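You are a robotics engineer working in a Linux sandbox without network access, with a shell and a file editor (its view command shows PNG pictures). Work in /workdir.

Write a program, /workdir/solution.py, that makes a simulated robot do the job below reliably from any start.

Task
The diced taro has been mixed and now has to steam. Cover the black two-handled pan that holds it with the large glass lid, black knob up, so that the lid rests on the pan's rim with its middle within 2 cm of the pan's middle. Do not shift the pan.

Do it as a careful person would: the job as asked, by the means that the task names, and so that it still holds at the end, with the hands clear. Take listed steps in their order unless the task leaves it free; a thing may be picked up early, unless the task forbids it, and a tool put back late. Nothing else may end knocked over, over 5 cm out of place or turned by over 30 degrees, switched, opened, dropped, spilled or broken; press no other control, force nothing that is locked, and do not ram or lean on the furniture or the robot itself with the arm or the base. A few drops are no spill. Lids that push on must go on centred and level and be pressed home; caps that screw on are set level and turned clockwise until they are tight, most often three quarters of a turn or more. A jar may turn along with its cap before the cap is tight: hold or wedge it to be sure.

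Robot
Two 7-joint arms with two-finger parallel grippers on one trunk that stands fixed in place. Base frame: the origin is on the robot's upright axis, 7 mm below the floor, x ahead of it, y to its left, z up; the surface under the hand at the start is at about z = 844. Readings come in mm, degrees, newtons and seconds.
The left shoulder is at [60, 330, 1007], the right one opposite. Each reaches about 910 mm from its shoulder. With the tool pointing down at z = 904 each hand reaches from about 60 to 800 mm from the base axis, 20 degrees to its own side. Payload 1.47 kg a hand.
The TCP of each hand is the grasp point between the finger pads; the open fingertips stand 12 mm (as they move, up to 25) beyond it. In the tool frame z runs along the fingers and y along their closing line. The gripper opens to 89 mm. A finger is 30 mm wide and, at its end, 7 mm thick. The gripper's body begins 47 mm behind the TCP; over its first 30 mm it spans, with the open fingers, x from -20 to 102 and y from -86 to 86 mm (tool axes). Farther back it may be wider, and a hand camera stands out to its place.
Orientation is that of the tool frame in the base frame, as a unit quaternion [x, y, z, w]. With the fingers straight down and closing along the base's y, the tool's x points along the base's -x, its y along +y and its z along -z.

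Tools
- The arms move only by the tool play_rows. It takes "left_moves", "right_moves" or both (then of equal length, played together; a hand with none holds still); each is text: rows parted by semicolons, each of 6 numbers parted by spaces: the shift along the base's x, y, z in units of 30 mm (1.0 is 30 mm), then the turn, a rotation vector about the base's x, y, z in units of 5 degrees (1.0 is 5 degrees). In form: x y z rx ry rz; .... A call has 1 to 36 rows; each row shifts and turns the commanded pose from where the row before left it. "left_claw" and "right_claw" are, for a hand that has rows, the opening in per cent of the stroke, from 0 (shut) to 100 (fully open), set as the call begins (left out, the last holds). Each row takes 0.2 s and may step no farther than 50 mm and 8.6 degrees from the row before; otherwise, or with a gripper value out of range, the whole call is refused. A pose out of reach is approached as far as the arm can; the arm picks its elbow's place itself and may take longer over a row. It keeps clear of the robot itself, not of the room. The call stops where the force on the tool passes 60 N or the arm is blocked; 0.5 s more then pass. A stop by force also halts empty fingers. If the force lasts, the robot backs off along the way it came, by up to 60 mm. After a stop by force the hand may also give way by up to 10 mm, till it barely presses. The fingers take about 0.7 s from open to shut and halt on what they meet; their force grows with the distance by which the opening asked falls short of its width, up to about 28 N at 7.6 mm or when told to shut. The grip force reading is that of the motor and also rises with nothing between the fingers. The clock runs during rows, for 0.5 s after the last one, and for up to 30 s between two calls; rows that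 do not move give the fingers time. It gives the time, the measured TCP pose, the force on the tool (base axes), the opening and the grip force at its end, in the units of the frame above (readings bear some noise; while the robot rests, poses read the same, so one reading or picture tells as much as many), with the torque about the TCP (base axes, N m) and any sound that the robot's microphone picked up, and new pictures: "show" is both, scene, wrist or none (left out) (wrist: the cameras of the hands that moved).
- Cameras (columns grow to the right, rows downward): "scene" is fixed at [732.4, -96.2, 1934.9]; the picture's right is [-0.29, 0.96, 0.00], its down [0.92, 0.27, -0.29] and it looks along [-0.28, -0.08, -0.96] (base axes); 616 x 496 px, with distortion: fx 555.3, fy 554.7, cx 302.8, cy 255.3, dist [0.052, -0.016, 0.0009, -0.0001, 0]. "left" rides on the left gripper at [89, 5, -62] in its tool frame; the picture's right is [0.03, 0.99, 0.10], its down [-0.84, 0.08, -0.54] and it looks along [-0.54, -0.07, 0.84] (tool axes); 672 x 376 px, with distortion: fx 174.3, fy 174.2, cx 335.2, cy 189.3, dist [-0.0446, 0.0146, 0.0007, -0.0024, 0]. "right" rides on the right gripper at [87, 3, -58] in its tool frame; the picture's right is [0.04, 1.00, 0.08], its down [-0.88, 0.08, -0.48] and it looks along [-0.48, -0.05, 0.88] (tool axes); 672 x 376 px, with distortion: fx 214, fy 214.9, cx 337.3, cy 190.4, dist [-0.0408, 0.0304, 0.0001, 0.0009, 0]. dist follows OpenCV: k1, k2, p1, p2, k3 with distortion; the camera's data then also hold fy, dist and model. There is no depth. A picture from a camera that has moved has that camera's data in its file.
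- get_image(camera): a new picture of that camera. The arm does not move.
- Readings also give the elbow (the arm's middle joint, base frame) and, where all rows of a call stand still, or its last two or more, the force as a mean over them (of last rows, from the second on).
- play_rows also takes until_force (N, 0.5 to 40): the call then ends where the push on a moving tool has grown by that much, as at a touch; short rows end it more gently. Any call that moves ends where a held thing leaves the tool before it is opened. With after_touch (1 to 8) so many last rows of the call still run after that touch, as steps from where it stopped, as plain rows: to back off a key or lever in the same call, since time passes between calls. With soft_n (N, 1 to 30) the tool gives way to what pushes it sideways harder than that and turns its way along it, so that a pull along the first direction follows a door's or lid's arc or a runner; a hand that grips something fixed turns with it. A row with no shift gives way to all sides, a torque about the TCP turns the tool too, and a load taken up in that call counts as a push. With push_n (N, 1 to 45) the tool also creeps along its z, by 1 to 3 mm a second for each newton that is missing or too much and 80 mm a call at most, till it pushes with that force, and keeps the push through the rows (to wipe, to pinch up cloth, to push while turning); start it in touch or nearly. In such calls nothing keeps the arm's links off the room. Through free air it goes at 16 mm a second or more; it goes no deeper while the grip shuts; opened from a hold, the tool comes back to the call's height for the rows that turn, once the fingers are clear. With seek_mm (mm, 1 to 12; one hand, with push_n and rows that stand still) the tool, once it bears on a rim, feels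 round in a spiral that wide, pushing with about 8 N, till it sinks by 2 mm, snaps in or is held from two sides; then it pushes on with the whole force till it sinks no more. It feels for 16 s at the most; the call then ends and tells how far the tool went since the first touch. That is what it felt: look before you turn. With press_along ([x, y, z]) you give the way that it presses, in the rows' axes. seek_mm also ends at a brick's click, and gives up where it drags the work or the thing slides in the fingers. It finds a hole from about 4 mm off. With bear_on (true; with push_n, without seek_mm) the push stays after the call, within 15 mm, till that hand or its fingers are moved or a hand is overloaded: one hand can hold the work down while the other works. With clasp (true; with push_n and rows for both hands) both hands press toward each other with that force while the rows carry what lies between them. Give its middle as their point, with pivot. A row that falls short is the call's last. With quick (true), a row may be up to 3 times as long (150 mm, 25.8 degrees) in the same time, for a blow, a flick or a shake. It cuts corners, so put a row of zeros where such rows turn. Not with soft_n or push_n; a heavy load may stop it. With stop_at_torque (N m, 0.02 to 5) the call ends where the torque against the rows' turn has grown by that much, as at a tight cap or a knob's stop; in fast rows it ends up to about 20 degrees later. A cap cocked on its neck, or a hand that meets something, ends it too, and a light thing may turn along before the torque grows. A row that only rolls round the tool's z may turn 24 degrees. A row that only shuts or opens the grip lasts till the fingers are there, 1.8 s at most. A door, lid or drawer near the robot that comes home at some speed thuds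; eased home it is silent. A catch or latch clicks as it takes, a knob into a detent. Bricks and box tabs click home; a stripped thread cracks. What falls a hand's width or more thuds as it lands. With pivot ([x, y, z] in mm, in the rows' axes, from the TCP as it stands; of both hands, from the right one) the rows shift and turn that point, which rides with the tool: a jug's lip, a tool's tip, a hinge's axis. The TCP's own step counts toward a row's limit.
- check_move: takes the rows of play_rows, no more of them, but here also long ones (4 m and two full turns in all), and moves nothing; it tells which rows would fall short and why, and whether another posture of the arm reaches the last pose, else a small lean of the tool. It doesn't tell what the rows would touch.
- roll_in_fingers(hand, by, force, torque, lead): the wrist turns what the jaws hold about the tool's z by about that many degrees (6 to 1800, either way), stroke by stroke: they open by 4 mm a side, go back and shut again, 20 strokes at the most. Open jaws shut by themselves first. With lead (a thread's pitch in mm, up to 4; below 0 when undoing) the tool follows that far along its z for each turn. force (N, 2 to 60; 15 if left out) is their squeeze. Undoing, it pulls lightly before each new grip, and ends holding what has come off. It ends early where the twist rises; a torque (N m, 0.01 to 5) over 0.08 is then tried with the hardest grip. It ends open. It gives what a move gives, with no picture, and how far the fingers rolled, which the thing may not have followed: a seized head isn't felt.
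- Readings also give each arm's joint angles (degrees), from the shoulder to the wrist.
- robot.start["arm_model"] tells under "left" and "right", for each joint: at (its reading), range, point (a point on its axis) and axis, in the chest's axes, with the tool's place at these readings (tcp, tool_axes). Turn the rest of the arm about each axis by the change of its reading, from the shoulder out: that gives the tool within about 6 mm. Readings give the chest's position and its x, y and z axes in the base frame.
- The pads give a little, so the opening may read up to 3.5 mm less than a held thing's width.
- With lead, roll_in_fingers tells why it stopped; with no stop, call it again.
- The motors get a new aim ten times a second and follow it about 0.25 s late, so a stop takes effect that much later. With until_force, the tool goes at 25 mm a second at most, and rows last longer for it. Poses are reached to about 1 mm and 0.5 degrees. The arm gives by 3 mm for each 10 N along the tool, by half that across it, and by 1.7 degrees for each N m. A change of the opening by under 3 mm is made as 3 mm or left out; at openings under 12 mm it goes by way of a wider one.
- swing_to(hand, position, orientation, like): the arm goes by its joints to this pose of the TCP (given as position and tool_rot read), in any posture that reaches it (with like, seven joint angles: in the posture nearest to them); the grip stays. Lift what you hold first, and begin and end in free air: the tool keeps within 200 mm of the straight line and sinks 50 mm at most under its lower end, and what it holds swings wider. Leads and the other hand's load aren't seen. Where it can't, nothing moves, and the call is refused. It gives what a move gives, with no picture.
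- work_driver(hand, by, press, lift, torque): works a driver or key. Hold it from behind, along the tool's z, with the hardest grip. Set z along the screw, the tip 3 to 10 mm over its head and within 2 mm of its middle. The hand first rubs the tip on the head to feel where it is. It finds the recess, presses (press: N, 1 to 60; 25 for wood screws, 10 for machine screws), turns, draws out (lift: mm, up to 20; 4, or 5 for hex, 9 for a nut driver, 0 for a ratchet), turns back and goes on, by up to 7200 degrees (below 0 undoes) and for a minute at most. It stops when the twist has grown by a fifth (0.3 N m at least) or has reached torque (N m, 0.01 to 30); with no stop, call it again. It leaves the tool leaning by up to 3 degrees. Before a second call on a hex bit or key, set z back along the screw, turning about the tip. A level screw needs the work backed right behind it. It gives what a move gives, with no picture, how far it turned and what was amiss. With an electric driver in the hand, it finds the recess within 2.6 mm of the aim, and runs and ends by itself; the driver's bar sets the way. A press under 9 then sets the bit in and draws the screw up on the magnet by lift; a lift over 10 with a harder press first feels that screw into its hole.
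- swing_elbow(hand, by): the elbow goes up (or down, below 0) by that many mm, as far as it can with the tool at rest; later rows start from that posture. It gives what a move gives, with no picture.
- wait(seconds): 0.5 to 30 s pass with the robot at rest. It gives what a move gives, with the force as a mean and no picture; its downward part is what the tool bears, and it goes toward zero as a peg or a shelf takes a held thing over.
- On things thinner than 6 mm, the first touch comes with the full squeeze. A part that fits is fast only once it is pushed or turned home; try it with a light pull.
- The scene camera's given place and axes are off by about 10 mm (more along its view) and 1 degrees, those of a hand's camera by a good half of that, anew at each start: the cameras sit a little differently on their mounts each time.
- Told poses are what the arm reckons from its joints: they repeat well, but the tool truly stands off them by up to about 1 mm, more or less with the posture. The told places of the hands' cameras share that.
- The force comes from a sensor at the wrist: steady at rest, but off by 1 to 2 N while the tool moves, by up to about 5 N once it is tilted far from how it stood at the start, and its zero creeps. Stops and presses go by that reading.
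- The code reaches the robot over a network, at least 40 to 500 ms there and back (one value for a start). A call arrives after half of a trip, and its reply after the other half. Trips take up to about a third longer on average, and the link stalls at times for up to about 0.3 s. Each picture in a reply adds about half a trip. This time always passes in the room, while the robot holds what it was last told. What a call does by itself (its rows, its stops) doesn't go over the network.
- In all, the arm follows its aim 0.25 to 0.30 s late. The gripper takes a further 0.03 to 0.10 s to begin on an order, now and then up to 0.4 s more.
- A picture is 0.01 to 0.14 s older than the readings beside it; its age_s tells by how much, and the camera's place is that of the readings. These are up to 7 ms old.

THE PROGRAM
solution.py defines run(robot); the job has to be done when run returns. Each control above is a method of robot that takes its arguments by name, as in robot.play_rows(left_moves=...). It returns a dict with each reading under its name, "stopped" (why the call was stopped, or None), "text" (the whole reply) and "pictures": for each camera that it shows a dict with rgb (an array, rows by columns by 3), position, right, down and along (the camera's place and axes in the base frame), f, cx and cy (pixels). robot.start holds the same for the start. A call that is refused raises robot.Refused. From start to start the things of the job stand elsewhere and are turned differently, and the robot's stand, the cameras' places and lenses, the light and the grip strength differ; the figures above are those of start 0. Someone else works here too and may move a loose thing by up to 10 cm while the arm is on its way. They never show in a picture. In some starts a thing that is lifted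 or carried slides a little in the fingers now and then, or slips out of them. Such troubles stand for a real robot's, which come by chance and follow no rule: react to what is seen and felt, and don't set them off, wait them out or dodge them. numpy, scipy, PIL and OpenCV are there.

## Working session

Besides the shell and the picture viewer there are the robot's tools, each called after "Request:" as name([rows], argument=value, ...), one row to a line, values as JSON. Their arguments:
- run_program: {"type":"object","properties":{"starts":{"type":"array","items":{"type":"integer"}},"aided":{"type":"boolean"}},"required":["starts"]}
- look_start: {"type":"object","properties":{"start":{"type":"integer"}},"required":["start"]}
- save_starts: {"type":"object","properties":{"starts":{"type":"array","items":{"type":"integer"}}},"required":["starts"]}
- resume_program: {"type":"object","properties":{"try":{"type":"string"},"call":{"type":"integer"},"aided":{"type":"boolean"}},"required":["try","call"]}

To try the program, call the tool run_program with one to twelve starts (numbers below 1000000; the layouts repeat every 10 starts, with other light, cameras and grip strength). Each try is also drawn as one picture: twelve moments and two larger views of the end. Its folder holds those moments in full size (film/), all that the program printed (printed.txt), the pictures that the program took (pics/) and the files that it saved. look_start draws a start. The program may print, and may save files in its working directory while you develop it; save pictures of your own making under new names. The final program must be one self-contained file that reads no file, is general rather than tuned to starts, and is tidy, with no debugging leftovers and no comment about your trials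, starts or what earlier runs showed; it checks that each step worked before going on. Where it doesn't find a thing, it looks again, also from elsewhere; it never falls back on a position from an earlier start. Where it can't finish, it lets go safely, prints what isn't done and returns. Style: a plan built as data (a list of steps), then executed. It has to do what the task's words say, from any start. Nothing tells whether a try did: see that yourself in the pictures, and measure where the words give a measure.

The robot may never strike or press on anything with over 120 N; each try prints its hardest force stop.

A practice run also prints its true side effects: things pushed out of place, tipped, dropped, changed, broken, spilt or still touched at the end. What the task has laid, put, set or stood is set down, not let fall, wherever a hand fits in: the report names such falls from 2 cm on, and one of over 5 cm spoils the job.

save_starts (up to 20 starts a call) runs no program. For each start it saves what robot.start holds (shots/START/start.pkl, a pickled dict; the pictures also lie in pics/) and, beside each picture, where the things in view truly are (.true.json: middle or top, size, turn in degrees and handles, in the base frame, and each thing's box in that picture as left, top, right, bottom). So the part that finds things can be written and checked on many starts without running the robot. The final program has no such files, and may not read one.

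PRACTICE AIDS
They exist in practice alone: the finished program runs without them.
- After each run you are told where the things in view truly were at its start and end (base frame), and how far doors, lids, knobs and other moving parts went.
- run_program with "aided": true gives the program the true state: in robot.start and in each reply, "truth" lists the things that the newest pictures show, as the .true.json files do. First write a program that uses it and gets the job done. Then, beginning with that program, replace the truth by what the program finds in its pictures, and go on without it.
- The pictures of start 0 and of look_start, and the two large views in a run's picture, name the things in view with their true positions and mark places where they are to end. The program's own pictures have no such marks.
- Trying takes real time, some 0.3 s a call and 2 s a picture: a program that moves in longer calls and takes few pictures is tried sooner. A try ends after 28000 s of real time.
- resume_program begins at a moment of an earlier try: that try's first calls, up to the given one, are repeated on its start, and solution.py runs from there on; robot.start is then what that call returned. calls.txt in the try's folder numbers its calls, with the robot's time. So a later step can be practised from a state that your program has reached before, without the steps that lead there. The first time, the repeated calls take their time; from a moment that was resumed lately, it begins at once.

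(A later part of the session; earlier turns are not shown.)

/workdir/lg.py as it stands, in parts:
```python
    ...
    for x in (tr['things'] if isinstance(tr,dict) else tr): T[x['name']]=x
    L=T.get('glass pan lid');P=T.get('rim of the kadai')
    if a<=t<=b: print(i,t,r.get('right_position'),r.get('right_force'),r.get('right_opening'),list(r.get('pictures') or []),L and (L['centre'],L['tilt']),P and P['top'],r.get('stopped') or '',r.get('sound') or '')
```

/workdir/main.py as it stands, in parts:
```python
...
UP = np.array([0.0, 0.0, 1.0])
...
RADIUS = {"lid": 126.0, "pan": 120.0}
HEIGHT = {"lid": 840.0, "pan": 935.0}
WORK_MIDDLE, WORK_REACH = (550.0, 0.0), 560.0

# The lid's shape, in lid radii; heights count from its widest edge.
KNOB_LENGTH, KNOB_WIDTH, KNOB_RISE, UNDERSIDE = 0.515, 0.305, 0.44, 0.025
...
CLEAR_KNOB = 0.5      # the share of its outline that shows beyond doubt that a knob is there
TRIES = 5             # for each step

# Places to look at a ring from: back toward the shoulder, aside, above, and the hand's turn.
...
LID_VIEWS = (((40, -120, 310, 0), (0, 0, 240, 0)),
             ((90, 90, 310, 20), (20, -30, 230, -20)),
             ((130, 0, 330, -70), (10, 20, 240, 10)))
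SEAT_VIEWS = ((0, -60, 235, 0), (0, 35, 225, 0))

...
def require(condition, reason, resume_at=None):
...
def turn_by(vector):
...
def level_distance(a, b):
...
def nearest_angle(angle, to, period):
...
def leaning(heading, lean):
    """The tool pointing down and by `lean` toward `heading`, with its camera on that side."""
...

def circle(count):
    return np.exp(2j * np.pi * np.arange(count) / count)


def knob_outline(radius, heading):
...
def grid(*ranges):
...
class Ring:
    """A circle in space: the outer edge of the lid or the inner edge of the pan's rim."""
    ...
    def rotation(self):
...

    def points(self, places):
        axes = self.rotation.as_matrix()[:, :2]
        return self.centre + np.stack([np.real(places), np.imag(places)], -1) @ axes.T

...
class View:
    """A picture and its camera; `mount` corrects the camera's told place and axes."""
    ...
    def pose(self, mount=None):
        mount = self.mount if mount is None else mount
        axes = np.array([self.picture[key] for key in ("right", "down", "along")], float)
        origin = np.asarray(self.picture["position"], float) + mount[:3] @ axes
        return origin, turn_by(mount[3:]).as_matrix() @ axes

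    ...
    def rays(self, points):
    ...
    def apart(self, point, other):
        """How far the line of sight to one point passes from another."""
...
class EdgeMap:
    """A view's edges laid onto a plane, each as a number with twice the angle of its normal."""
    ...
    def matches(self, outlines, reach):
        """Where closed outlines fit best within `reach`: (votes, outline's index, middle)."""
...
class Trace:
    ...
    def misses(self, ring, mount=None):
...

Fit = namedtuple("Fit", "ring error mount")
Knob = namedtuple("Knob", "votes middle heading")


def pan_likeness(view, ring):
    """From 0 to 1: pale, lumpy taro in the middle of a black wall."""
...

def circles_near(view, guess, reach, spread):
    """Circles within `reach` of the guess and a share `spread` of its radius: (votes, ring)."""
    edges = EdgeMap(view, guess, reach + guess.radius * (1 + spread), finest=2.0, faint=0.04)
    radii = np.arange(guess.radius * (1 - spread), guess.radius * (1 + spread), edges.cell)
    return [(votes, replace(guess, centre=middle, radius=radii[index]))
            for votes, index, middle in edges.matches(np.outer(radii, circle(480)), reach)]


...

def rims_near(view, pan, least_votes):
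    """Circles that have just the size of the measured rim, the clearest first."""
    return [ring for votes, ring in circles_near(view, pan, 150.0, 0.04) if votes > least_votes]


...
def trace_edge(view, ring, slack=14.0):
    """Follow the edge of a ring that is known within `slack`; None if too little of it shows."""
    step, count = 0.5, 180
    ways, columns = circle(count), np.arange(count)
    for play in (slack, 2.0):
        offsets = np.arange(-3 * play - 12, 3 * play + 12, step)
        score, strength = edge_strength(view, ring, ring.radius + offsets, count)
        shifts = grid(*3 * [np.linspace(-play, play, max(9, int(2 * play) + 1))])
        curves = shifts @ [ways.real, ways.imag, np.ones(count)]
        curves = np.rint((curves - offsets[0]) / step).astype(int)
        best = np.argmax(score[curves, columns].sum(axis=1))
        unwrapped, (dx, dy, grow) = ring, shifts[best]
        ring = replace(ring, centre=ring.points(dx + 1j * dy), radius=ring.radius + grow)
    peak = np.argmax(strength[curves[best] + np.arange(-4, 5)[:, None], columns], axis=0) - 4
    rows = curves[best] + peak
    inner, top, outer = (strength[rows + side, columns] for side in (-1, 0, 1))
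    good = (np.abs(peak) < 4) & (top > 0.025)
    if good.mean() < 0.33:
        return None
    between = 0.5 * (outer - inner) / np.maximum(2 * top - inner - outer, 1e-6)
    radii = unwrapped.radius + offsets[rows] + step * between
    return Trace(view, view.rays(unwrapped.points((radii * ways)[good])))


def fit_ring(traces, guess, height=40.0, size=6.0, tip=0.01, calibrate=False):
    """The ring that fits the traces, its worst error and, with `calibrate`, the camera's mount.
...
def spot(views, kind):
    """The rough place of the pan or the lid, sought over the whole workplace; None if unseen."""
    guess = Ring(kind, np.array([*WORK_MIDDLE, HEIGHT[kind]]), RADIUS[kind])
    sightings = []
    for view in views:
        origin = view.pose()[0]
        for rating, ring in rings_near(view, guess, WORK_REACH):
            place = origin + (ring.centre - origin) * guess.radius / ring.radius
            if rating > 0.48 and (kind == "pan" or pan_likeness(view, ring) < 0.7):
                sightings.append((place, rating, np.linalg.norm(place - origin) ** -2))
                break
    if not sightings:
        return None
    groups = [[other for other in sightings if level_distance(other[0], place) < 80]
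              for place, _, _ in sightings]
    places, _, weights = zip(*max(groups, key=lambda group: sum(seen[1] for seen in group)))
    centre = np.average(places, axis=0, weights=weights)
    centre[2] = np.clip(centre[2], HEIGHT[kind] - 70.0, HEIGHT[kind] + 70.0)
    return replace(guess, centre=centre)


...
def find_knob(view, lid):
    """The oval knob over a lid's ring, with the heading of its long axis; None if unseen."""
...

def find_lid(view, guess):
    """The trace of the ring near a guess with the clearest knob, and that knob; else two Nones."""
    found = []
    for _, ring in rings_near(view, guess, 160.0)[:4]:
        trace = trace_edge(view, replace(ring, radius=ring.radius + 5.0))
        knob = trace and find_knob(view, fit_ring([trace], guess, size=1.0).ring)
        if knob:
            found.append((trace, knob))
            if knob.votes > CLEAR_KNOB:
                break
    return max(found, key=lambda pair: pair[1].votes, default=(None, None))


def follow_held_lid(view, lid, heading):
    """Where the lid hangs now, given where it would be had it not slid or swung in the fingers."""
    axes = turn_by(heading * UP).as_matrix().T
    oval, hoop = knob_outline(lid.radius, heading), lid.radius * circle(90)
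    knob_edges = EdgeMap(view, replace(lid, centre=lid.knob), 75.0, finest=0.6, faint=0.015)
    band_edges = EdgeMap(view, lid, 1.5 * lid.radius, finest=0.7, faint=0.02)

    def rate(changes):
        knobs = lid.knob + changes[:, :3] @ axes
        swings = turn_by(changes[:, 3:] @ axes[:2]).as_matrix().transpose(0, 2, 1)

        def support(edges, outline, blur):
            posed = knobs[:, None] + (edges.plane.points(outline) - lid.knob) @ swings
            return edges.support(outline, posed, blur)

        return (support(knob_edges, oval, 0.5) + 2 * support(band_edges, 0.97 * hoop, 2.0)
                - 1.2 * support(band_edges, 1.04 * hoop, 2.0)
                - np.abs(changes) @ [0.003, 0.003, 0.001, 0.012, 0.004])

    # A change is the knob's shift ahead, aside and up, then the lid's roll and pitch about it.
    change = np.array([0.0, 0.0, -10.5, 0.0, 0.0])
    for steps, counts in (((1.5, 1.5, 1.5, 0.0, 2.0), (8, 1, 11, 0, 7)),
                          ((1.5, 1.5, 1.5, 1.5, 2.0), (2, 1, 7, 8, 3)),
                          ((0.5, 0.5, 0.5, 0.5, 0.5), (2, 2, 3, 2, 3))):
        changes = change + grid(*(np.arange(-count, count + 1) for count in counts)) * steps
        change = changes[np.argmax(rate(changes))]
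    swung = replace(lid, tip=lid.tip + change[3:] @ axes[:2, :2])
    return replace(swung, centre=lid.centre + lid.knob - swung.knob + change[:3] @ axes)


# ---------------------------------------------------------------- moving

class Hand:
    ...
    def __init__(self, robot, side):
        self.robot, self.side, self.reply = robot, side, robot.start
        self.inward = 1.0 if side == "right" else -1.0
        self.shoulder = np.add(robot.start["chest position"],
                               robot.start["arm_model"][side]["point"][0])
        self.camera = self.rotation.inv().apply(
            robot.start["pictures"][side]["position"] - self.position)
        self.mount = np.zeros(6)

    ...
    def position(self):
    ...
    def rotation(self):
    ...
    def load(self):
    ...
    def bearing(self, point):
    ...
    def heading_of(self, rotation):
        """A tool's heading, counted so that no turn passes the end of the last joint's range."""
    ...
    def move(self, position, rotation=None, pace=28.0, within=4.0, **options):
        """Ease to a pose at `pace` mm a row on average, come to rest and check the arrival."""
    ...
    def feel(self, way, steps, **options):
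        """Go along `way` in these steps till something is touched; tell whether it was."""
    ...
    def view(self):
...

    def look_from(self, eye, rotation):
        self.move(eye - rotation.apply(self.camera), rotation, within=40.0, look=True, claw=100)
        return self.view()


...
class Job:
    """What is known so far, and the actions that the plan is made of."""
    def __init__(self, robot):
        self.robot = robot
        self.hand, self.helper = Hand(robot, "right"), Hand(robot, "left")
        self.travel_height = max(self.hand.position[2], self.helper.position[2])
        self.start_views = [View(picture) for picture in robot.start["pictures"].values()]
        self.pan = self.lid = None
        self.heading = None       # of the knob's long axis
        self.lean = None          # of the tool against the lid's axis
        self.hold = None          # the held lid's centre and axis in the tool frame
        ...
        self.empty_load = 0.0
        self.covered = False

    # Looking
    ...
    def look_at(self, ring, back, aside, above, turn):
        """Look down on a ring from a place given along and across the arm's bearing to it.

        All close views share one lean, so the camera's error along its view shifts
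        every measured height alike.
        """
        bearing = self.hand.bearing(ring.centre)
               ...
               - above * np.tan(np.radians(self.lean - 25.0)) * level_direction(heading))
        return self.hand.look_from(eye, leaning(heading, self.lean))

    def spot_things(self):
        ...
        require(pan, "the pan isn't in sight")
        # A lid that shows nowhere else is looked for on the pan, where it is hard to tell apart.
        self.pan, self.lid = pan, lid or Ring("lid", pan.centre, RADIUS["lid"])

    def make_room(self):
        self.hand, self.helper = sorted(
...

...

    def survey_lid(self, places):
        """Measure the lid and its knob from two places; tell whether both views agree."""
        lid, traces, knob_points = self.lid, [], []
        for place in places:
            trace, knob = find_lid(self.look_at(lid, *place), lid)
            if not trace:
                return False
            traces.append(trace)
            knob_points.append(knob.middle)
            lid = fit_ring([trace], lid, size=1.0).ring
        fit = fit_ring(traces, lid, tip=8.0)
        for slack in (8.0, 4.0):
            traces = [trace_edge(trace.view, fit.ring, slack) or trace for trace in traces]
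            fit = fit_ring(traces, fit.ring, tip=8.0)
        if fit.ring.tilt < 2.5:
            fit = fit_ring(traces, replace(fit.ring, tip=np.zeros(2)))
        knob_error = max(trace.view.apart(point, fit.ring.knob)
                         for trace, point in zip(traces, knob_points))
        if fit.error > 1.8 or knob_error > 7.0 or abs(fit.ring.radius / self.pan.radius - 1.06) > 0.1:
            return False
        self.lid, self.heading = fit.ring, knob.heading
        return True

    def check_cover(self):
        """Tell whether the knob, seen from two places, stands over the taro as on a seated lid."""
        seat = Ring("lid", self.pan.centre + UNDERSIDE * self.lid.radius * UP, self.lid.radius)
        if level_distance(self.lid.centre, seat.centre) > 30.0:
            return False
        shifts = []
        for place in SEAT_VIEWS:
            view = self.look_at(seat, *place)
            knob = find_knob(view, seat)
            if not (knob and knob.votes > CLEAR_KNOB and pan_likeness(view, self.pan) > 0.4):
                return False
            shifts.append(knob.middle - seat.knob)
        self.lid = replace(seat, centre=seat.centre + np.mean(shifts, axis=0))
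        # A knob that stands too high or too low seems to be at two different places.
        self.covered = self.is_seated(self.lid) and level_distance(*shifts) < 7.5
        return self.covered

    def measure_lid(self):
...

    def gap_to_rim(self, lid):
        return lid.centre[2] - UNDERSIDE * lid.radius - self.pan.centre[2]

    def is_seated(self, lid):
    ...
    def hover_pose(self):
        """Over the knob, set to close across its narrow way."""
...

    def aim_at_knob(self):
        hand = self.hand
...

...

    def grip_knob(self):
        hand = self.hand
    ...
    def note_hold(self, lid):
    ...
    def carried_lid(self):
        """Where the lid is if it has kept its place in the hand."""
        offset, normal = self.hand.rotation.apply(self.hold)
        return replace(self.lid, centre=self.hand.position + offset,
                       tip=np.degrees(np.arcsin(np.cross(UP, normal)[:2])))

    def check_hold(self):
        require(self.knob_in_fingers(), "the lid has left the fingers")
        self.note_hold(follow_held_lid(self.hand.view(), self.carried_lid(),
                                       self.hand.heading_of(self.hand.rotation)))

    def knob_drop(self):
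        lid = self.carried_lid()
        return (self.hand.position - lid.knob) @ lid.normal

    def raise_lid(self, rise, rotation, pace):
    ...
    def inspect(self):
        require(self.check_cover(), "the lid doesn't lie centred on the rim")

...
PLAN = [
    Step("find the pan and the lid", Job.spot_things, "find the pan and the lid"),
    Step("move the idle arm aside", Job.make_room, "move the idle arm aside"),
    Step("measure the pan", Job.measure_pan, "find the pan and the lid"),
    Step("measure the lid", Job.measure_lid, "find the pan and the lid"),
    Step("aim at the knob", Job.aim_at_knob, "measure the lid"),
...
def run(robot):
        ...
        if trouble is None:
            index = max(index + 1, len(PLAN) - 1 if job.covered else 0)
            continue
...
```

View /workdir/pics/m17.png

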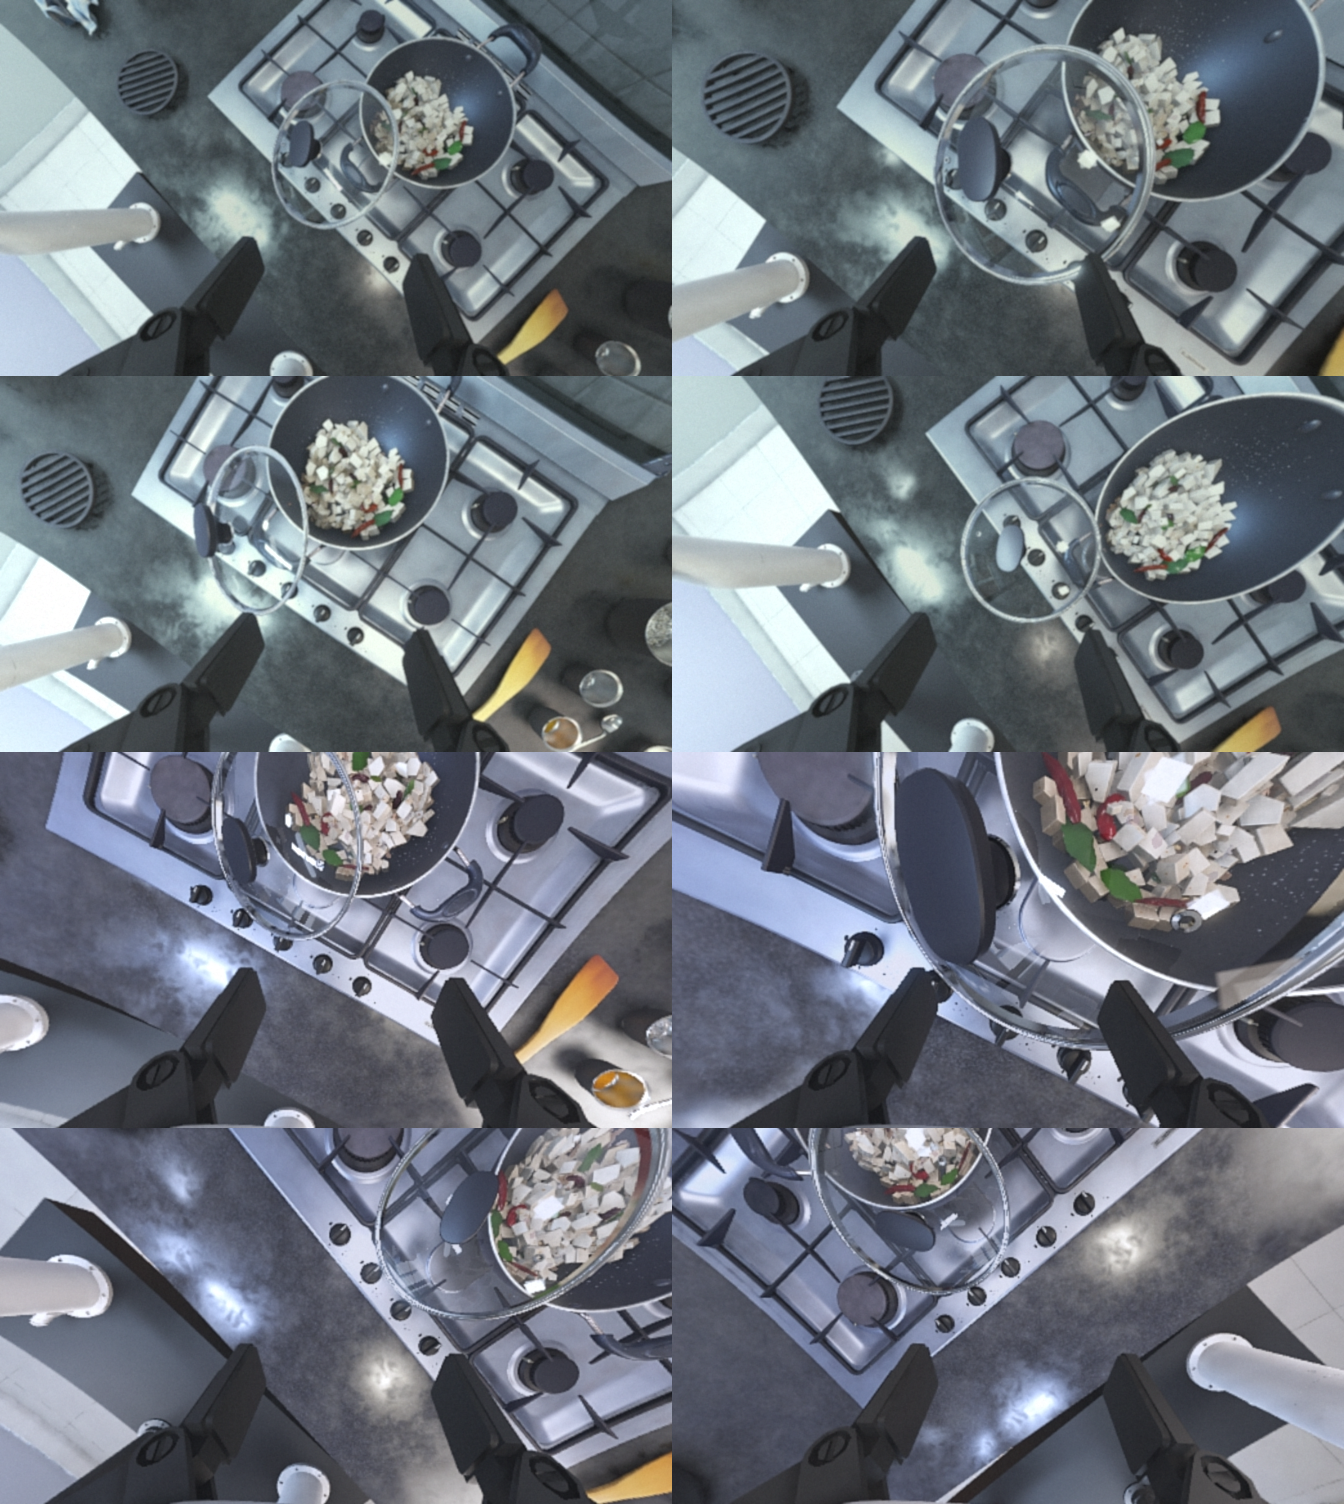

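```bash
cd /workdir && cp main.py main_v2.py && python3 - <<'E'
s=open('main.py').read()
def rep(a,b):
    global s
    assert s.count(a)==1,(s.count(a),a)
    s=s.replace(a,b)
def between(a,b,new):
    global s
    i=s.index(a);j=s.index(b,i);s=s[:i]+new+s[j:]
between('def circles_near(','def rims_near(','''def circles_near(view, guess, reach, spread, finest=2.0):
    """Places where a ring like the guess fits the edges, as (votes, ring), the best first.

    They lie within `reach` of the guess and seem larger or smaller by up to a share `spread`.
    """
    edges = EdgeMap(view, guess, reach + guess.radius * (1 + spread), finest, faint=0.04)
    radii = np.arange(guess.radius * (1 - spread), guess.radius * (1 + spread), edges.cell)
    found = []
    for votes, index, middle in edges.matches(np.outer(radii, circle(480)), reach):
        centre = edges.origin + (middle - edges.origin) * guess.radius / radii[index]
        found.append((votes, replace(guess, centre=centre)))
    return found


def rings_near(view, guess, reach, finest=2.0):
    """Rings within `reach` of a rough guess, rated by their looks as well, the best first."""
    likeness = pan_likeness if guess.kind == "pan" else lid_likeness
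    rated = [(votes * likeness(view, ring), ring)
             for votes, ring in circles_near(view, guess, reach, 0.25, finest)]
    return sorted(rated, key=lambda item: -item[0])


''')
rep('''        origin = view.pose()[0]
        for rating, ring in rings_near(view, guess, WORK_REACH):
            place = origin + (ring.centre - origin) * guess.radius / ring.radius
            if rating > 0.48 and (kind == "pan" or pan_likeness(view, ring) < 0.7):
                sightings.append((place, rating, np.linalg.norm(place - origin) ** -2))
''','''        for rating, ring in rings_near(view, guess, WORK_REACH):
            if rating > 0.48 and (kind == "pan" or pan_likeness(view, ring) < 0.7):
                nearness = np.linalg.norm(view.rays(ring.centre)) ** -2
                sightings.append((ring.centre, rating, nearness))
''')
rep('''Knob = namedtuple("Knob", "votes middle heading")
''','''Knob = namedtuple("Knob", "votes middle heading")
Sighting = namedtuple("Sighting", "rating ring trace knob")
''')
between('def find_lid(','def follow_held_lid(','''def can_lie_so(lid, pan):
    """Whether a lid's lowest point is between the counter and the top of the pan."""
    lowest = lid.centre[2] - lid.radius * np.sin(np.radians(lid.tilt))
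    return -PAN_HEIGHT - 40.0 < lowest - pan.centre[2] < 40.0


def lid_candidates(view, guess, pan):
    """Rated rings that may be the lid: first those that lie as the guess does, then tilted ones."""
    tilted = [tip for tip in grid(*2 * [np.arange(-36.0, 37.0, 9.0)]) if np.hypot(*tip) < 42.0]
    for tips, finest, count in (([guess.tip], 2.0, 3), (tilted, 3.5, 8)):
        rated = [item for tip in tips
                 for item in rings_near(view, replace(guess, tip=tip), 190.0, finest)]
        knobs = []
        for rating, ring in sorted(rated, key=lambda item: -item[0]):
            is_rim = len(tips) > 1 and view.apart(ring.centre, pan.centre) < 45.0
            is_new = all(np.linalg.norm(ring.knob - knob) > 20.0 for knob in knobs)
            if len(knobs) < count and is_new and not is_rim and can_lie_so(ring, pan):
                knobs.append(ring.knob)
                yield rating, ring


def find_lid(view, guess, pan):
    """The best sighting of a ring with a knob near the guess; None if there is none."""
    sightings = []
    for rating, ring in lid_candidates(view, guess, pan):
        trace = trace_edge(view, replace(ring, radius=ring.radius + 5.0))
        ring = trace and fit_ring([trace], ring, size=1.0, tip=0.01 + ring.tilt / 5).ring
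        knob = ring and can_lie_so(ring, pan) and find_knob(view, ring)
        if knob:
            sightings.append(Sighting(rating + 2 * knob.votes, ring, trace, knob))
            if rating > 0.5 and knob.votes > CLEAR_KNOB:
                break
    return max(sightings, key=lambda sighting: sighting.rating, default=None)


''')
rep('''WORK_MIDDLE, WORK_REACH''' + ''' = (550.0, 0.0), 560.0
''','''PAN_HEIGHT = 100.0
WORK_MIDDLE, WORK_REACH = (550.0, 0.0), 560.0
''')
open('main.py','w').write(s)
E
cat > t11.py <<'E'
# single-view lid finding on every survey picture of aided logs
import glob,pickle,sys,time,numpy as np
from main import *
np.set_printoptions(precision=0,suppress=True,linewidth=200)
for f in sys.argv[1:]:
    print(f[5:-8]);pics=[];T={};prev=None;n_=0
    for n,k,r in pickle.load(open(f,'rb')):
        if n!='STEP':
            tr=r.get('truth') or []
            for x in (tr['things'] if isinstance(tr,dict) else tr): T[x['name']]=x
            if r.get('pictures') and 'right' in r['pictures']: pics.append((r['pictures']['right'],T.get('glass pan lid'),r['time']))
            continue
        if k=='measure the lid':
            pan=Ring(**r['pan'])
            for p,L,t in pics:
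                if L['tilt']<3 or n_>9: continue
                n_+=1
                g=Ring('lid',np.r_[np.add(L['centre'][:2],[40,-30]),pan.centre[2]-50],126.);t0=time.time()
                s=find_lid(View(p,r['mount']),g,pan)
                print('  ',t,L['tilt'],np.subtract(p['position'],L['centre']),s and ('%.2f %.2f'%(s.rating-2*s.knob.votes,s.knob.votes),str(s.ring.centre+28*s.ring.normal-L['centre']),str(s.ring.tip),str(s.knob.middle-s.ring.knob)),'%.0fs'%(time.time()-t0))
        pics=[]
E
python3 t11.py runs/006*/log.pkl runs/004_start3/log.pkl
```

```text
006_start0
   68.8 3 [-101.  -78.  224.] ('0.47 0.50', '[-2. -2. 19.]', '[-0.  0.]', '[-4. -6.  0.]') 2s
   71.2 3 [ -0.  -0. 227.] ('0.78 0.75', '[-4.  2. 12.]', '[-0.  0.]', '[ 6. -3.  0.]') 0s
   73.3 3 [ 21. -65. 212.] ('0.65 0.74', '[10. -5.  1.]', '[ 0. -0.]', '[-8.  6.  0.]') 0s
   75.3 3 [  6.  30. 202.] ('0.66 0.78', '[-5.  2. 11.]', '[0. 0.]', '[ 6. -3. -0.]') 0s
006_start1
   94.4 32 [ -10. -119.  257.] ('0.24 0.59', '[ 4.  3. -7.]', '[-18. -18.]', '[-6.  9. -5.]') 2s
   97.2 32 [ -4. -13. 106.] ('0.32 0.51', '[-14. -26.  -0.]', '[-11. -26.]', '[10. 23.  0.]') 2s
   100.2 32 [-144.   47.  255.] ('0.36 0.57', '[ 10. -13.   8.]', '[ -9. -17.]', '[-12.  17.  -7.]') 2s
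   105.6 32 [-144.  -50.  278.] ('0.47 0.67', '[ -0.  -4. -12.]', '[-18. -35.]', '[13.  9.  6.]') 2s
   179.1 32 [ 124. -146.  246.] ('0.36 0.47', '[  48. -110.   11.]', '[ 18. -27.]', '[ -2. -12.  -5.]') 2s
   181.1 32 [  97. -215.  309.] ('0.33 0.65', '[-1. 10. -6.]', '[-18. -27.]', '[-6.  7. -6.]') 2s
   183.6 32 [106. -85. 292.] ('0.44 0.53', '[ 76. -32.  59.]', '[-36.  -9.]', '[12.  1.  2.]') 2s
   186.0 32 [  3. -20. 310.] ('0.50 0.69', '[-4.  1.  7.]', '[-19. -26.]', '[ 3. -1.  2.]') 2s
   191.4 32 [ -16. -118.  328.] ('0.36 0.67', '[-3.  2.  7.]', '[-18. -26.]', '[ 3. -3.  3.]') 2s
   265.2 32 [ 124. -146.  246.] ('0.40 0.47', '[158. -17.  -4.]', '[-18.  18.]', '[-6.  4.  1.]') 2s
006_start2
   68.0 25 [-28. -93. 259.] ('0.61 0.64', '[-3. -1. 19.]', '[-19. -17.]', '[ 1. -2.  1.]') 2s
   70.6 25 [-19. -32. 162.] ('0.62 0.63', '[-4. -1. 15.]', '[-18. -17.]', '[ 1. -1.  1.]') 2s
   73.9 25 [-185.   39.  260.] ('0.42 0.74', '[ -5. -15.  31.]', '[ -9. -10.]', '[-12.  21.  -5.]') 2s
   79.1 25 [-174.  -15.  279.] ('0.39 0.81', '[-5.  1. 18.]', '[-18. -17.]', '[-1. -1.  0.]') 2s
   124.6 25 [  45. -170.  227.] ('0.41 0.68', '[-3. -5. 15.]', '[-18. -18.]', '[ 3.  4. -0.]') 2s
   128.5 17 [161. 126.  94.] None 2s
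   132.3 17 [-16. -22. 270.] ('0.73 0.81', '[ 3. -0. 19.]', '[ -9. -10.]', '[-8. -0. -1.]') 2s
   137.3 17 [ -14. -107.  291.] ('0.65 0.72', '[  6. -23.  23.]', '[ -0. -10.]', '[-10.  23.  -2.]') 2s
006_start3
   72.8 7 [110. -88. 304.] ('0.59 0.61', '[ 8. -0. -4.]', '[ 0. -0.]', '[-14.   0.  -0.]') 0s
   75.7 7 [  9.  -1. 205.] ('0.70 0.64', '[10. -1. -2.]', '[-0.  0.]', '[-14.   1.   0.]') 0s
004_start3
   143.4 9 [ 180. -132.  321.] ('0.57 0.70', '[ 4. -0.  0.]', '[-0. -0.]', '[-8. -3. -0.]') 0s
   147.3 9 [ 34.  29. 321.] ('0.61 0.49', '[23. 22.  0.]', '[-16.   8.]', '[-20.  15.  -1.]') 2s
   151.2 9 [286. -62. 277.] None 2s
   155.5 9 [171. -75. 377.] ('0.63 0.55', '[ 5.  1. -6.]', '[ 0. -0.]', '[-11.  -2.  -0.]') 0s
   207.0 9 [  45. -120.  270.] ('0.61 0.78', '[15. -2.  2.]', '[-0. -0.]', '[-19.  -1.  -0.]') 0s
   209.8 9 [ 15.  -3. 215.] ('0.71 0.53', '[13.  1. -2.]', '[ 0. -0.]', '[-17.  -1.  -0.]') 0s
```

```bash
cd /workdir && cat > ed.py <<'E'
s=open('main.py').read()
def rep(a,b):
    global s
    assert s.count(a)==1,(s.count(a),a)
    s=s.replace(a,b)
def between(a,b,new):
    global s
    i=s.index(a);j=s.index(b,i);s=s[:i]+new+s[j:]
def save(): open('main.py','w').write(s)
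E
python3 - <<'E'
exec(open('ed.py').read())
rep('''def circle(count):''','''def tip_toward(normal):
    """The turns about x and y that bring the upright to this unit vector."""
    axis = np.cross(UP, normal)[:2]
    return np.degrees(np.arctan2(np.hypot(*axis), normal[2])) * axis / max(np.hypot(*axis), 1e-9)


def circle(count):''')
rep('''    def points(self, places):''','''    def hung(self, knob, way):
        """This lid with its knob at another place and its axis along another way."""
        normal = way / np.linalg.norm(way)
        return replace(self, centre=knob - KNOB_RISE * self.radius * normal, tip=tip_toward(normal))

    def points(self, places):''')
between('def find_lid(','# ---------------------------------------------------------------- moving','''def sight_lid(view, ring):
    """Trace a candidate and tilt it till its knob stands on its axis; None if it is no lid."""
    for _ in range(3):
        trace = trace_edge(view, replace(ring, radius=ring.radius + 4.0))
        ring = trace and fit_ring([trace], ring, size=0.01).ring
        knob = ring and find_knob(view, ring)
        if not knob:
            return None
        offset = knob.middle - ring.knob
        if np.linalg.norm(offset) < 6.0:
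            break
        lever = ring.radius * (KNOB_RISE + ring.radius / np.linalg.norm(view.rays(ring.centre)))
        ring = ring.hung(knob.middle, ring.normal + offset / lever)
    cover = np.sum(np.abs(trace.misses(ring)) < 2.0) / TRACE_POINTS
    return Sighting(cover * knob.votes, ring, trace, knob)


def find_lid(view, guess, pan):
    """The best sighting of a ring with a knob near the guess; None if there is none."""
    sightings = []
    for ring in lid_candidates(view, guess, pan):
        sighting = sight_lid(view, ring)
        if sighting and can_lie_so(sighting.ring, pan):
            sightings.append(sighting)
            if sighting.rating > 0.7 * CLEAR_KNOB and sighting.knob.votes > CLEAR_KNOB:
                break
    return max(sightings, key=lambda sighting: sighting.rating, default=None)


def follow_held_lid(view, lid, heading):
    """Where the lid hangs now, given where it would be had it not slid or swung in the fingers."""
    axes = (lid.rotation * turn_by(heading * UP)).as_matrix().T
    oval, hoop = knob_outline(lid.radius, heading), lid.radius * circle(90)
    knob_edges = EdgeMap(view, replace(lid, centre=lid.knob), 75.0, finest=0.6, faint=0.015)
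    band_edges = EdgeMap(view, lid, 1.5 * lid.radius, finest=0.7, faint=0.02)

    def rate(changes):
        knobs = lid.knob + changes[:, :3] @ axes
        swings = turn_by(changes[:, 3:] @ axes[:2]).as_matrix().transpose(0, 2, 1)

        def support(edges, outline, blur):
            posed = knobs[:, None] + (edges.plane.points(outline) - lid.knob) @ swings
            return edges.support(outline, posed, blur)

        return (support(knob_edges, oval, 0.5) + 2 * support(band_edges, 0.97 * hoop, 2.0)
                - 1.2 * support(band_edges, 1.04 * hoop, 2.0)
                - np.abs(changes) @ [0.003, 0.003, 0.001, 0.012, 0.004])

    # A change is the knob's shift ahead, aside and up, then the lid's roll and pitch about it.
    change = np.array([0.0, 0.0, -10.5, 0.0, 0.0])
    for steps, counts in (((1.5, 1.5, 1.5, 0.0, 2.0), (8, 1, 11, 0, 7)),
                          ((1.5, 1.5, 1.5, 1.5, 2.0), (2, 1, 7, 8, 3)),
                          ((0.5, 0.5, 0.5, 0.5, 0.5), (2, 2, 3, 2, 3))):
        changes = change + grid(*(np.arange(-count, count + 1) for count in counts)) * steps
        change = changes[np.argmax(rate(changes))]
    return lid.hung(lid.knob + change[:3] @ axes, turn_by(change[3:] @ axes[:2]).apply(lid.normal))


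''')
rep('''        for rating, ring in sorted(rated, key=lambda item: -item[0]):
            is_rim''','''        for _, ring in sorted(rated, key=lambda item: -item[0]):
            is_rim''')
rep('                yield rating, ring\n','                yield ring\n')
rep('"""Rated rings that may be the lid: first those','"""Rings that may be the lid: first those')
rep('    step, count = 0.5, 180\n','    step, count = 0.5, TRACE_POINTS\n')
rep('''TRIES = 5             # for each step
''','''TRACE_POINTS = 180    # round a ring
TRIES = 5             # for each step
''')
save()
E
sed -i "s/'%.2f %.2f'%(s.rating-2\*s.knob.votes,/'%.2f %.2f'%(s.rating\/s.knob.votes,/" t11.py; python3 t11.py runs/006*/log.pkl runs/004_start3/log.pkl; sed "s/L\['tilt'\]<3 or/L['tilt']>2 or/" t11.py > t11b.py; python3 t11b.py runs/004_start{1,16,9}/log.pkl runs/006_start{0,2}/log.pkl
```

```text
006_start0
   68.8 3 [-101.  -78.  224.] ('0.42 0.50', '[-2. -4. 22.]', '[ 3. -2.]', '[-5. -3. -0.]') 2s
   71.2 3 [ -0.  -0. 227.] ('0.82 0.74', '[ 1. -1. 12.]', '[2. 3.]', '[ 1.  0. -0.]') 0s
   73.3 3 [ 21. -65. 212.] ('0.61 0.71', '[ 2. -3.  5.]', '[-3. -4.]', '[2. 1. 0.]') 0s
   75.3 3 [  6.  30. 202.] ('0.78 0.79', '[ 0. -0. 12.]', '[1. 3.]', '[0. 0. 0.]') 0s
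006_start1
   94.4 32 [ -10. -119.  257.] ('0.12 0.64', '[-2.  6. -3.]', '[-16. -23.]', '[0. 0. 0.]') 3s
   97.2 32 [ -4. -13. 106.] None 2s
   100.2 32 [-144.   47.  255.] ('0.48 0.57', '[ 1. -0.  6.]', '[-19. -24.]', '[-1. -0. -0.]') 3s
   105.6 32 [-144.  -50.  278.] ('0.54 0.66', '[ 2. -0.  4.]', '[-18. -24.]', '[-1.  1. -1.]') 2s
   179.1 32 [ 124. -146.  246.] None 3s
   181.1 32 [  97. -215.  309.] None 2s
   183.6 32 [106. -85. 292.] ('0.46 0.50', '[-2.  1.  4.]', '[-18. -27.]', '[1. 1. 0.]') 3s
   186.0 32 [  3. -20. 310.] ('0.36 0.69', '[-4.  0.  7.]', '[-18. -27.]', '[4. 1. 2.]') 3s
   191.4 32 [ -16. -118.  328.] ('0.62 0.68', '[-2.  3.  7.]', '[-20. -25.]', '[ 2. -3.  2.]') 2s
   265.2 32 [ 124. -146.  246.] ('0.03 0.42', '[153.   5. -24.]', '[-24.   6.]', '[0. 0. 0.]') 3s
006_start2
   68.0 25 [-28. -93. 259.] ('0.38 0.63', '[-6. -1. 20.]', '[-19. -18.]', '[ 4. -3.  3.]') 3s
   70.6 25 [-19. -32. 162.] ('0.64 0.64', '[-5. -0. 15.]', '[-19. -17.]', '[ 2. -1.  1.]') 3s
   73.9 25 [-185.   39.  260.] ('0.50 0.72', '[-7.  0. 16.]', '[-18. -18.]', '[1. 0. 0.]') 2s
   79.1 25 [-174.  -15.  279.] ('0.52 0.81', '[-6.  0. 16.]', '[-18. -18.]', '[1. 0. 0.]') 2s
   124.6 25 [  45. -170.  227.] ('0.35 0.68', '[-4. -6. 15.]', '[-18. -18.]', '[4. 3. 0.]') 2s
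   128.5 17 [161. 126.  94.] None 2s
   132.3 17 [-16. -22. 270.] ('0.53 0.83', '[-3. -1. 19.]', '[ -9. -14.]', '[1. 1. 0.]') 3s
   137.3 17 [ -14. -107.  291.] ('0.52 0.79', '[-3. -5. 17.]', '[ -7. -14.]', '[ 1.  4. -0.]') 2s
006_start3
   72.8 7 [110. -88. 304.] ('0.59 0.63', '[-2. -2. -0.]', '[ 0. -8.]', '[ 1. -3.  0.]') 0s
   75.7 7 [  9.  -1. 205.] ('0.76 0.65', '[-1. -0. -2.]', '[-0. -7.]', '[0. 0. 0.]') 0s
004_start3
   143.4 9 [ 180. -132.  321.] ('0.64 0.80', '[-1. -3.  0.]', '[ 1. -9.]', '[ 3. -2.  0.]') 0s
   147.3 9 [ 34.  29. 321.] ('0.71 0.42', '[-2. -0.  0.]', '[  1. -10.]', '[3. 1. 0.]') 3s
   151.2 9 [286. -62. 277.] None 2s
   155.5 9 [171. -75. 377.] ('0.65 0.58', '[ 2. -0. -3.]', '[ 1. -7.]', '[-2.  0. -0.]') 0s
   207.0 9 [  45. -120.  270.] ('0.84 0.85', '[-4. -2.  0.]', '[  1. -10.]', '[ 5. -1.  1.]') 0s
   209.8 9 [ 15.  -3. 215.] ('0.85 0.55', '[-0. -0. -2.]', '[ 0. -8.]', '[0. 0. 0.]') 0s
004_start1
   27.3 0 [  71. -104.  254.] ('0.92 0.69', '[-1.  1.  5.]', '[-0.  0.]', '[ 1. -0. -0.]') 0s
   29.7 0 [ -1.   2. 217.] ('0.89 0.69', '[ 0. -0.  6.]', '[ 0. -0.]', '[0. 1. 0.]') 0s
004_start16
   28.1 0 [  49. -130.  285.] ('0.81 0.61', '[ 1. -4. 14.]', '[-0.  0.]', '[ 1.  0. -0.]') 0s
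   30.5 0 [-16. -26. 226.] ('0.83 0.63', '[-1. -1. 10.]', '[ 0. -0.]', '[ 2. -0.  0.]') 0s
004_start9
   27.8 0 [  39. -125.  275.] ('0.77 0.53', '[-0.  1.  8.]', '[ 0. -0.]', '[ 1. -1.  0.]') 0s
   30.1 0 [-12.  -9. 220.] ('0.92 0.64', '[ 0. -0.  9.]', '[-0.  0.]', '[0. 0. 0.]') 0s
006_start0
   27.7 0 [  61. -101.  280.] ('0.98 0.71', '[ 2. -1. 13.]', '[-0. -0.]', '[1. 0. 0.]') 0s
   30.0 0 [  2.  -1. 224.] ('0.96 0.62', '[ 0.  0. 11.]', '[-0.  0.]', '[ 1. -2. -0.]') 0s
006_start2
   27.1 0 [  64. -133.  299.] ('0.73 0.51', '[ 0. -3. 21.]', '[0. 0.]', '[-1. -1. -0.]') 2s
   29.7 0 [-11. -23. 233.] ('0.91 0.46', '[-1. -2. 18.]', '[ 1. -0.]', '[2. 1. 0.]') 4s
```

```bash
cd /workdir && python3 - <<'E'
exec(open('ed.py').read())
rep('''

Fit = namedtuple(''','''
    def cover(self, ring):
        """The share of the ring along which the edge was seen."""
        return np.sum(np.abs(self.misses(ring)) < 2.0) / TRACE_POINTS


Fit = namedtuple(''')
rep('''    cover = np.sum(np.abs(trace.misses(ring)) < 2.0) / TRACE_POINTS
    return Sighting(cover * knob.votes, ring, trace, knob)
''','''    cover = trace.cover(ring)
    return Sighting(cover * knob.votes, ring, trace, knob) if cover > LEAST_COVER else None
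''')
rep('''TRACE_POINTS = 180 ''','''LEAST_COVER = 0.25    # the share of the lid's edge that has to be seen
TRACE_POINTS = 180 ''')
rep('''SEAT_VIEWS = ((0, -60, 235, 0), (0, 35, 225, 0))''','''SEAT_VIEWS = (((0, -60, 235, 0), (0, 35, 225, 0)),
              ((25, 50, 260, 15), (25, -50, 260, -15)))''')
rep('''    def look_from(self, eye, rotation):
        self.move(eye - rotation.apply(self.camera), rotation, within=40.0, look=True, claw=100)
''','''    def look_from(self, eye, rotation, lowest=0.0):
        """Bring the camera to `eye`, or above it so that the TCP stays over `lowest`."""
        x, y, z = eye - rotation.apply(self.camera)
        self.move(np.array([x, y, max(z, lowest)]), rotation, within=40.0, look=True, claw=100)
''')
rep('''        self.travel_height = max(self.hand.position[2], self.helper.position[2])
''','''        self.travel_height = max(self.hand.position[2], self.helper.position[2],
                                 self.hand.shoulder[2] + 150.0)
''')
rep('''        self.covered = False
''','')
rep('''        self.heading = None       # of''','''        self.lid_radius = None    # once it is measured
        self.heading = None       # of''')
rep('''        return self.hand.look_from(eye, leaning(heading, self.lean))
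''','''        headroom = np.interp(level_distance(eye, self.pan.centre), [270.0, 350.0], [115.0, 45.0])
        return self.hand.look_from(eye, leaning(heading, self.lean), self.pan.centre[2] + headroom)
''')
rep('''        every measured height alike.
''','''        every measured height alike. Near the pan the hand leaves room for a lid on top of it.
''')
between('''        # A lid that shows nowhere else''','''    def make_room''','''        # A lid that shows nowhere else is looked for on the pan or leaning against it.
        self.pan = pan
        self.lid = lid or Ring("lid", pan.centre - [70.0, 0.0, 20.0], RADIUS["lid"])

''')
between('    def survey_lid(','    def gap_to_rim(','''    def survey_lid(self, places):
        """Measure the lid and its knob from two places; tell whether both views agree."""
        lid, sightings = replace(self.lid, radius=self.lid_radius or self.lid.radius), []
        for place in places:
            sighting = find_lid(self.look_at(lid, *place), lid, self.pan)
            if not sighting:
                return False
            sightings.append(sighting)
            lid = sighting.ring
        traces, size = [sighting.trace for sighting in sightings], 0.3 if self.lid_radius else 6.0
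        lid = fit_ring(traces, lid, size=size, tip=4.0).ring
        for slack in (8.0, 4.0):
            traces = [trace_edge(trace.view, lid, slack) or trace for trace in traces]
            lid = fit_ring(traces, lid, size=size, tip=4.0).ring
        if lid.tilt < 2.5:
            lid = fit_ring(traces, replace(lid, tip=np.zeros(2)), size=size).ring
        agree = all(trace.cover(lid) > LEAST_COVER
                    and trace.view.apart(sighting.knob.middle, lid.knob) < 7.0
                    for trace, sighting in zip(traces, sightings))
        if not (agree and 0.96 < lid.radius / self.pan.radius < 1.16):
            return False
        self.lid, self.lid_radius, self.heading = lid, lid.radius, sightings[-1].knob.heading
        return True

    def survey_cover(self, places):
        """Measure a lid that lies flat on the pan by its knob; tell whether there is one."""
        radius = self.lid_radius or self.lid.radius
        seat, shifts = Ring("lid", self.pan.centre + UNDERSIDE * radius * UP, radius), []
        for place in places:
            view = self.look_at(seat, *place)
            knob = find_knob(view, seat)
            if not (knob and knob.votes > CLEAR_KNOB and pan_likeness(view, self.pan) > 0.4):
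                return False
            shifts.append(knob.middle - seat.knob)
        # A knob that stands too high or too low seems to be at two different places.
        if level_distance(*shifts) > 7.5:
            return False
        self.lid = replace(seat, centre=seat.centre + np.mean(shifts, axis=0))
        self.heading = knob.heading
        return True

    def measure_lid(self):
        at_pan = level_distance(self.lid.centre, self.pan.centre) < 110.0
        require(at_pan and self.survey_cover(SEAT_VIEWS[0])
                or any(self.survey_lid(places) for places in LID_VIEWS),
                "the lid isn't where it was expected")

''')
between('    def aim_at_knob(','    def grip_knob(','''    def confirm_knob(self):
        """The knob as the hand's camera sees it now, provided that it has kept its place."""
        knob = find_knob(self.hand.view(), self.lid)
        require(knob, "the lid is no longer under the hand")
        knob = knob._replace(heading=nearest_angle(knob.heading, self.heading, 180.0))
        require(np.linalg.norm(knob.middle - self.lid.knob) < 8.0
                and abs(knob.heading - self.heading) < 15.0, "the lid has moved")
        return knob

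    def aim_at_knob(self):
        hand = self.hand
        self.heading = nearest_angle(
            self.heading, hand.bearing(self.lid.centre) + 10.0 * hand.inward, 180.0)
        hand.move(*self.hover_pose(), look=True)
        knob = self.confirm_knob()
        self.lid = self.lid.hung(knob.middle, self.lid.normal)
        self.heading = (self.heading + knob.heading) / 2
        hand.move(*self.hover_pose(), claw=72)
        self.empty_load = hand.load

    def straddle_knob(self):
        """Go down till the fingertips touch the glass, then leave them room to close."""
        hand, normal = self.hand, self.lid.normal
        require(hand.feel(-normal, 6 * [5.0] + 28 * [2.5]), "the fingers didn't meet the lid")
        touched = hand.position
        require((touched - self.lid.knob) @ normal < 18.0 and hand.feel(-normal, 6 * [1.0]),
                "the fingers stopped short of the glass")
        hand.move(touched + 6.0 * normal, look=True)
        self.confirm_knob()

''')
rep('''        return replace(self.lid, centre=self.hand.position + offset,
                       tip=np.degrees(np.arcsin(np.cross(UP, normal)[:2])))''','''        return replace(self.lid, centre=self.hand.position + offset, tip=tip_toward(normal))''')
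rep('''        self.note_hold(follow_held_lid(self.hand.view(), self.carried_lid(),
                                       self.hand.heading_of(self.hand.rotation)))''','''        lid = self.carried_lid()
        heading = self.hand.heading_of(lid.rotation.inv() * self.hand.rotation)
        self.note_hold(follow_held_lid(self.hand.view(), lid, heading))''')
rep('''        require(self.check_cover(), "the lid doesn't lie centred on the rim")''','''        require(any(self.survey_cover(places) for places in SEAT_VIEWS)
                and self.is_seated(self.lid), "the lid doesn't lie centred on the rim")''')
rep('''            index = max(index + 1, len(PLAN) - 1 if job.covered else 0)''','''            index += 1''')
save()
E
cat > t12.py <<'E'
# replay surveys and knob confirmations on logged pictures
import glob,pickle,sys,time,numpy as np
from main import *
np.set_printoptions(precision=1,suppress=True,linewidth=200)
for f in sys.argv[1:]:
    print(f[5:-8]);pics=[];T={}
    for n,k,r in pickle.load(open(f,'rb')):
        if n!='STEP':
            tr=r.get('truth') or []
            for x in (tr['things'] if isinstance(tr,dict) else tr): T[x['name']]=x
            if r.get('pictures') and 'right' in r['pictures']: pics.append((r['pictures']['right'],T.get('glass pan lid')))
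            continue
        if k=='measure the lid' and len(pics)>1:
            j=Job.__new__(Job);j.pan=Ring(**r['pan']);old=Ring(**r['lid']);L=pics[-1][1]
            j.lid=Ring('lid',np.r_[np.add((L['centre'] if L else old.centre)[:2],[30,-20]),old.centre[2]],126.);j.lid_radius=None
            it=iter(pics[-2:]);j.look_at=lambda *a:View(next(it)[0],r['mount'])
            ok=j.survey_lid([(),()]);print('   survey',ok,L and L['tilt'],ok and (j.lid.centre+28*j.lid.normal-L['centre'] if L else j.lid.centre-old.centre),'%.1f %.1f'%(j.lid.radius-old.radius,j.lid.tilt))
        if k in('aim at the knob','straddle the knob') and pics:
            lid=Ring(**r['lid']);kn=find_knob(View(pics[-1][0],r['mount']),lid);print('  ',k[:3],kn and '%.2f %s %d'%(kn.votes,(kn.middle-lid.knob)[:2],kn.heading),end='\n'*(k[0]=='s'))
        pics=[]
E
python3 t12.py runs/005*/log.pkl runs/006*/log.pkl runs/004*/log.pkl
```

```text
005_start20
   survey True None [ 0.  0. -0.] 0.0 0.0
   aim 0.78 [-0.8  0.8] 105   str 0.80 [-0.8  1.6] 102
   survey True None [ 0. -0.  0.] 0.0 0.0
   aim 0.76 [-0.8  0.8] 105   str 0.81 [-0.8  1.6] 105
   survey True None [-0.  -0.   0.1] -0.0 0.0
005_start22
   survey True None [-0.  0. -0.] 0.0 0.0
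   aim 0.84 [0.8 1.6] 96   str 0.79 [0.8 1.6] 99
005_start24
   survey True None [-0. -0. -0.] 0.0 0.0
   aim 0.70 [0. 0.] 93   str 0.66 [0.8 0.8] 90
   survey True None [ 0.  0. -0.] 0.0 0.0
   aim 0.68 [0.8 0.8] 90   str 0.70 [0.8 0.8] 90
005_start25
   survey True None [-0.  0. -0.] 0.0 0.0
   aim 0.71 [0. 0.] 60   str 0.79 [0.8 0.8] 60
005_start27
   survey True None [ 0. -0.  0.] -0.0 0.0
   aim 0.64 [ 0.  -0.8] 156   str 0.50 [ 1.6 -1.6] 156
005_start28
   survey True None [ 0. -0.  0.] -0.0 0.0
   aim 0.76 [0.8 0.8] 69   str 0.79 [0.8 1.6] 69
006_start0
   survey True 0 [0.6 0.6 8. ] 0.0 0.0
   aim 0.67 [0. 0.] 105   str 0.73 [0. 0.] 102
   survey False 3 False -3.1 0.0
006_start1
   survey True 0 [ 0.2 -0.4  9.8] 0.0 0.0
   aim 0.73 [0.  0.8] 81   str 0.81 [0.8 2.4] 78
   survey True 0 [1.3 0.4 8.8] -0.0 0.0
   aim 0.76 [0.  2.4] 81   str 0.79 [0.8 2.4] 78
   survey True 32 [ 0.1 -1.2 10.3] -0.6 29.0
   survey True 32 [-1.7  1.2 10.4] -2.0 30.9
   survey True 32 [-1.2  1.   9.6] -1.8 30.6
   survey True 32 [-2.  -0.8 14.3] -4.1 30.2
   survey True 32 [-1.6  1.  11.1] -2.1 30.9
006_start2
   survey True 0 [-1.1 -0.1 12.9] -0.1 0.0
   aim 0.61 [0. 0.] 99   str 0.67 [ 0.8 -0.8] 99
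   survey True 25 [-4.5  0.9 17.6] -2.7 24.6
   survey True 17 [-0.7  0.6 16.2] 1.1 16.2
006_start3
   survey True 0 [-1.3 -0.7 -3.2] 0.0 0.0
   aim 0.53 [-0.8  0.8] 177   str 0.72 [0.8 0. ] 174
   survey True 7 [-0.7 -1.4 -2.8] 0.6 6.5
   aim 0.73 [-2.4  0.8] 18   str 0.72 [-0.   2.4] 18
004_start1
   survey True 0 [ 0.3 -0.2  9.1] -0.0 0.0
   aim 0.74 [0.8 2.4] 81   str 0.79 [0.8 2.4] 81
004_start16
   survey True 0 [-0.2 -0.   3. ] -0.1 0.0
   aim 0.82 [0. 0.] 156   str 0.78 [0.  0.8] 159
004_start3
   survey True 0 [-1.3 -0.8 -3.1] -0.0 0.0
   aim 0.53 [-0.8  0.8] 177   str 0.74 [0. 0.] 174
   survey True 0 [-1.3 -0.9 -2.7] 0.0 0.0
   aim 0.54 [0.8 0. ] 177   str 0.73 [0.8 0. ] 177
   survey True 0 [-1.4 -0.6 -2.6] 0.0 0.0
   aim 0.53 [0.  0.8] 174   str 0.72 [0.8 0. ] 177
   survey False 9 False -0.7 0.0
   survey True 9 [-1.2 -1.4 -2.3] 0.1 8.6
   aim 0.56 [-0.8  0.8] 177   str 0.69 [-0.8  1.6] 177
004_start9
   survey True 0 [ 0.  -0.2 10.6] -0.0 0.0
   aim 0.59 [0.8 0.8] 177   str 0.76 [ 1.6 -0.8] 174
```

```bash
cd /workdir && (cat main.py drop.py; echo "SHORT=[40,80,130,190]"; cat wrap.py) > solution.py; python3 -c "import solution"; awk 'length>100' main.py
```

```text
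(no output)
```

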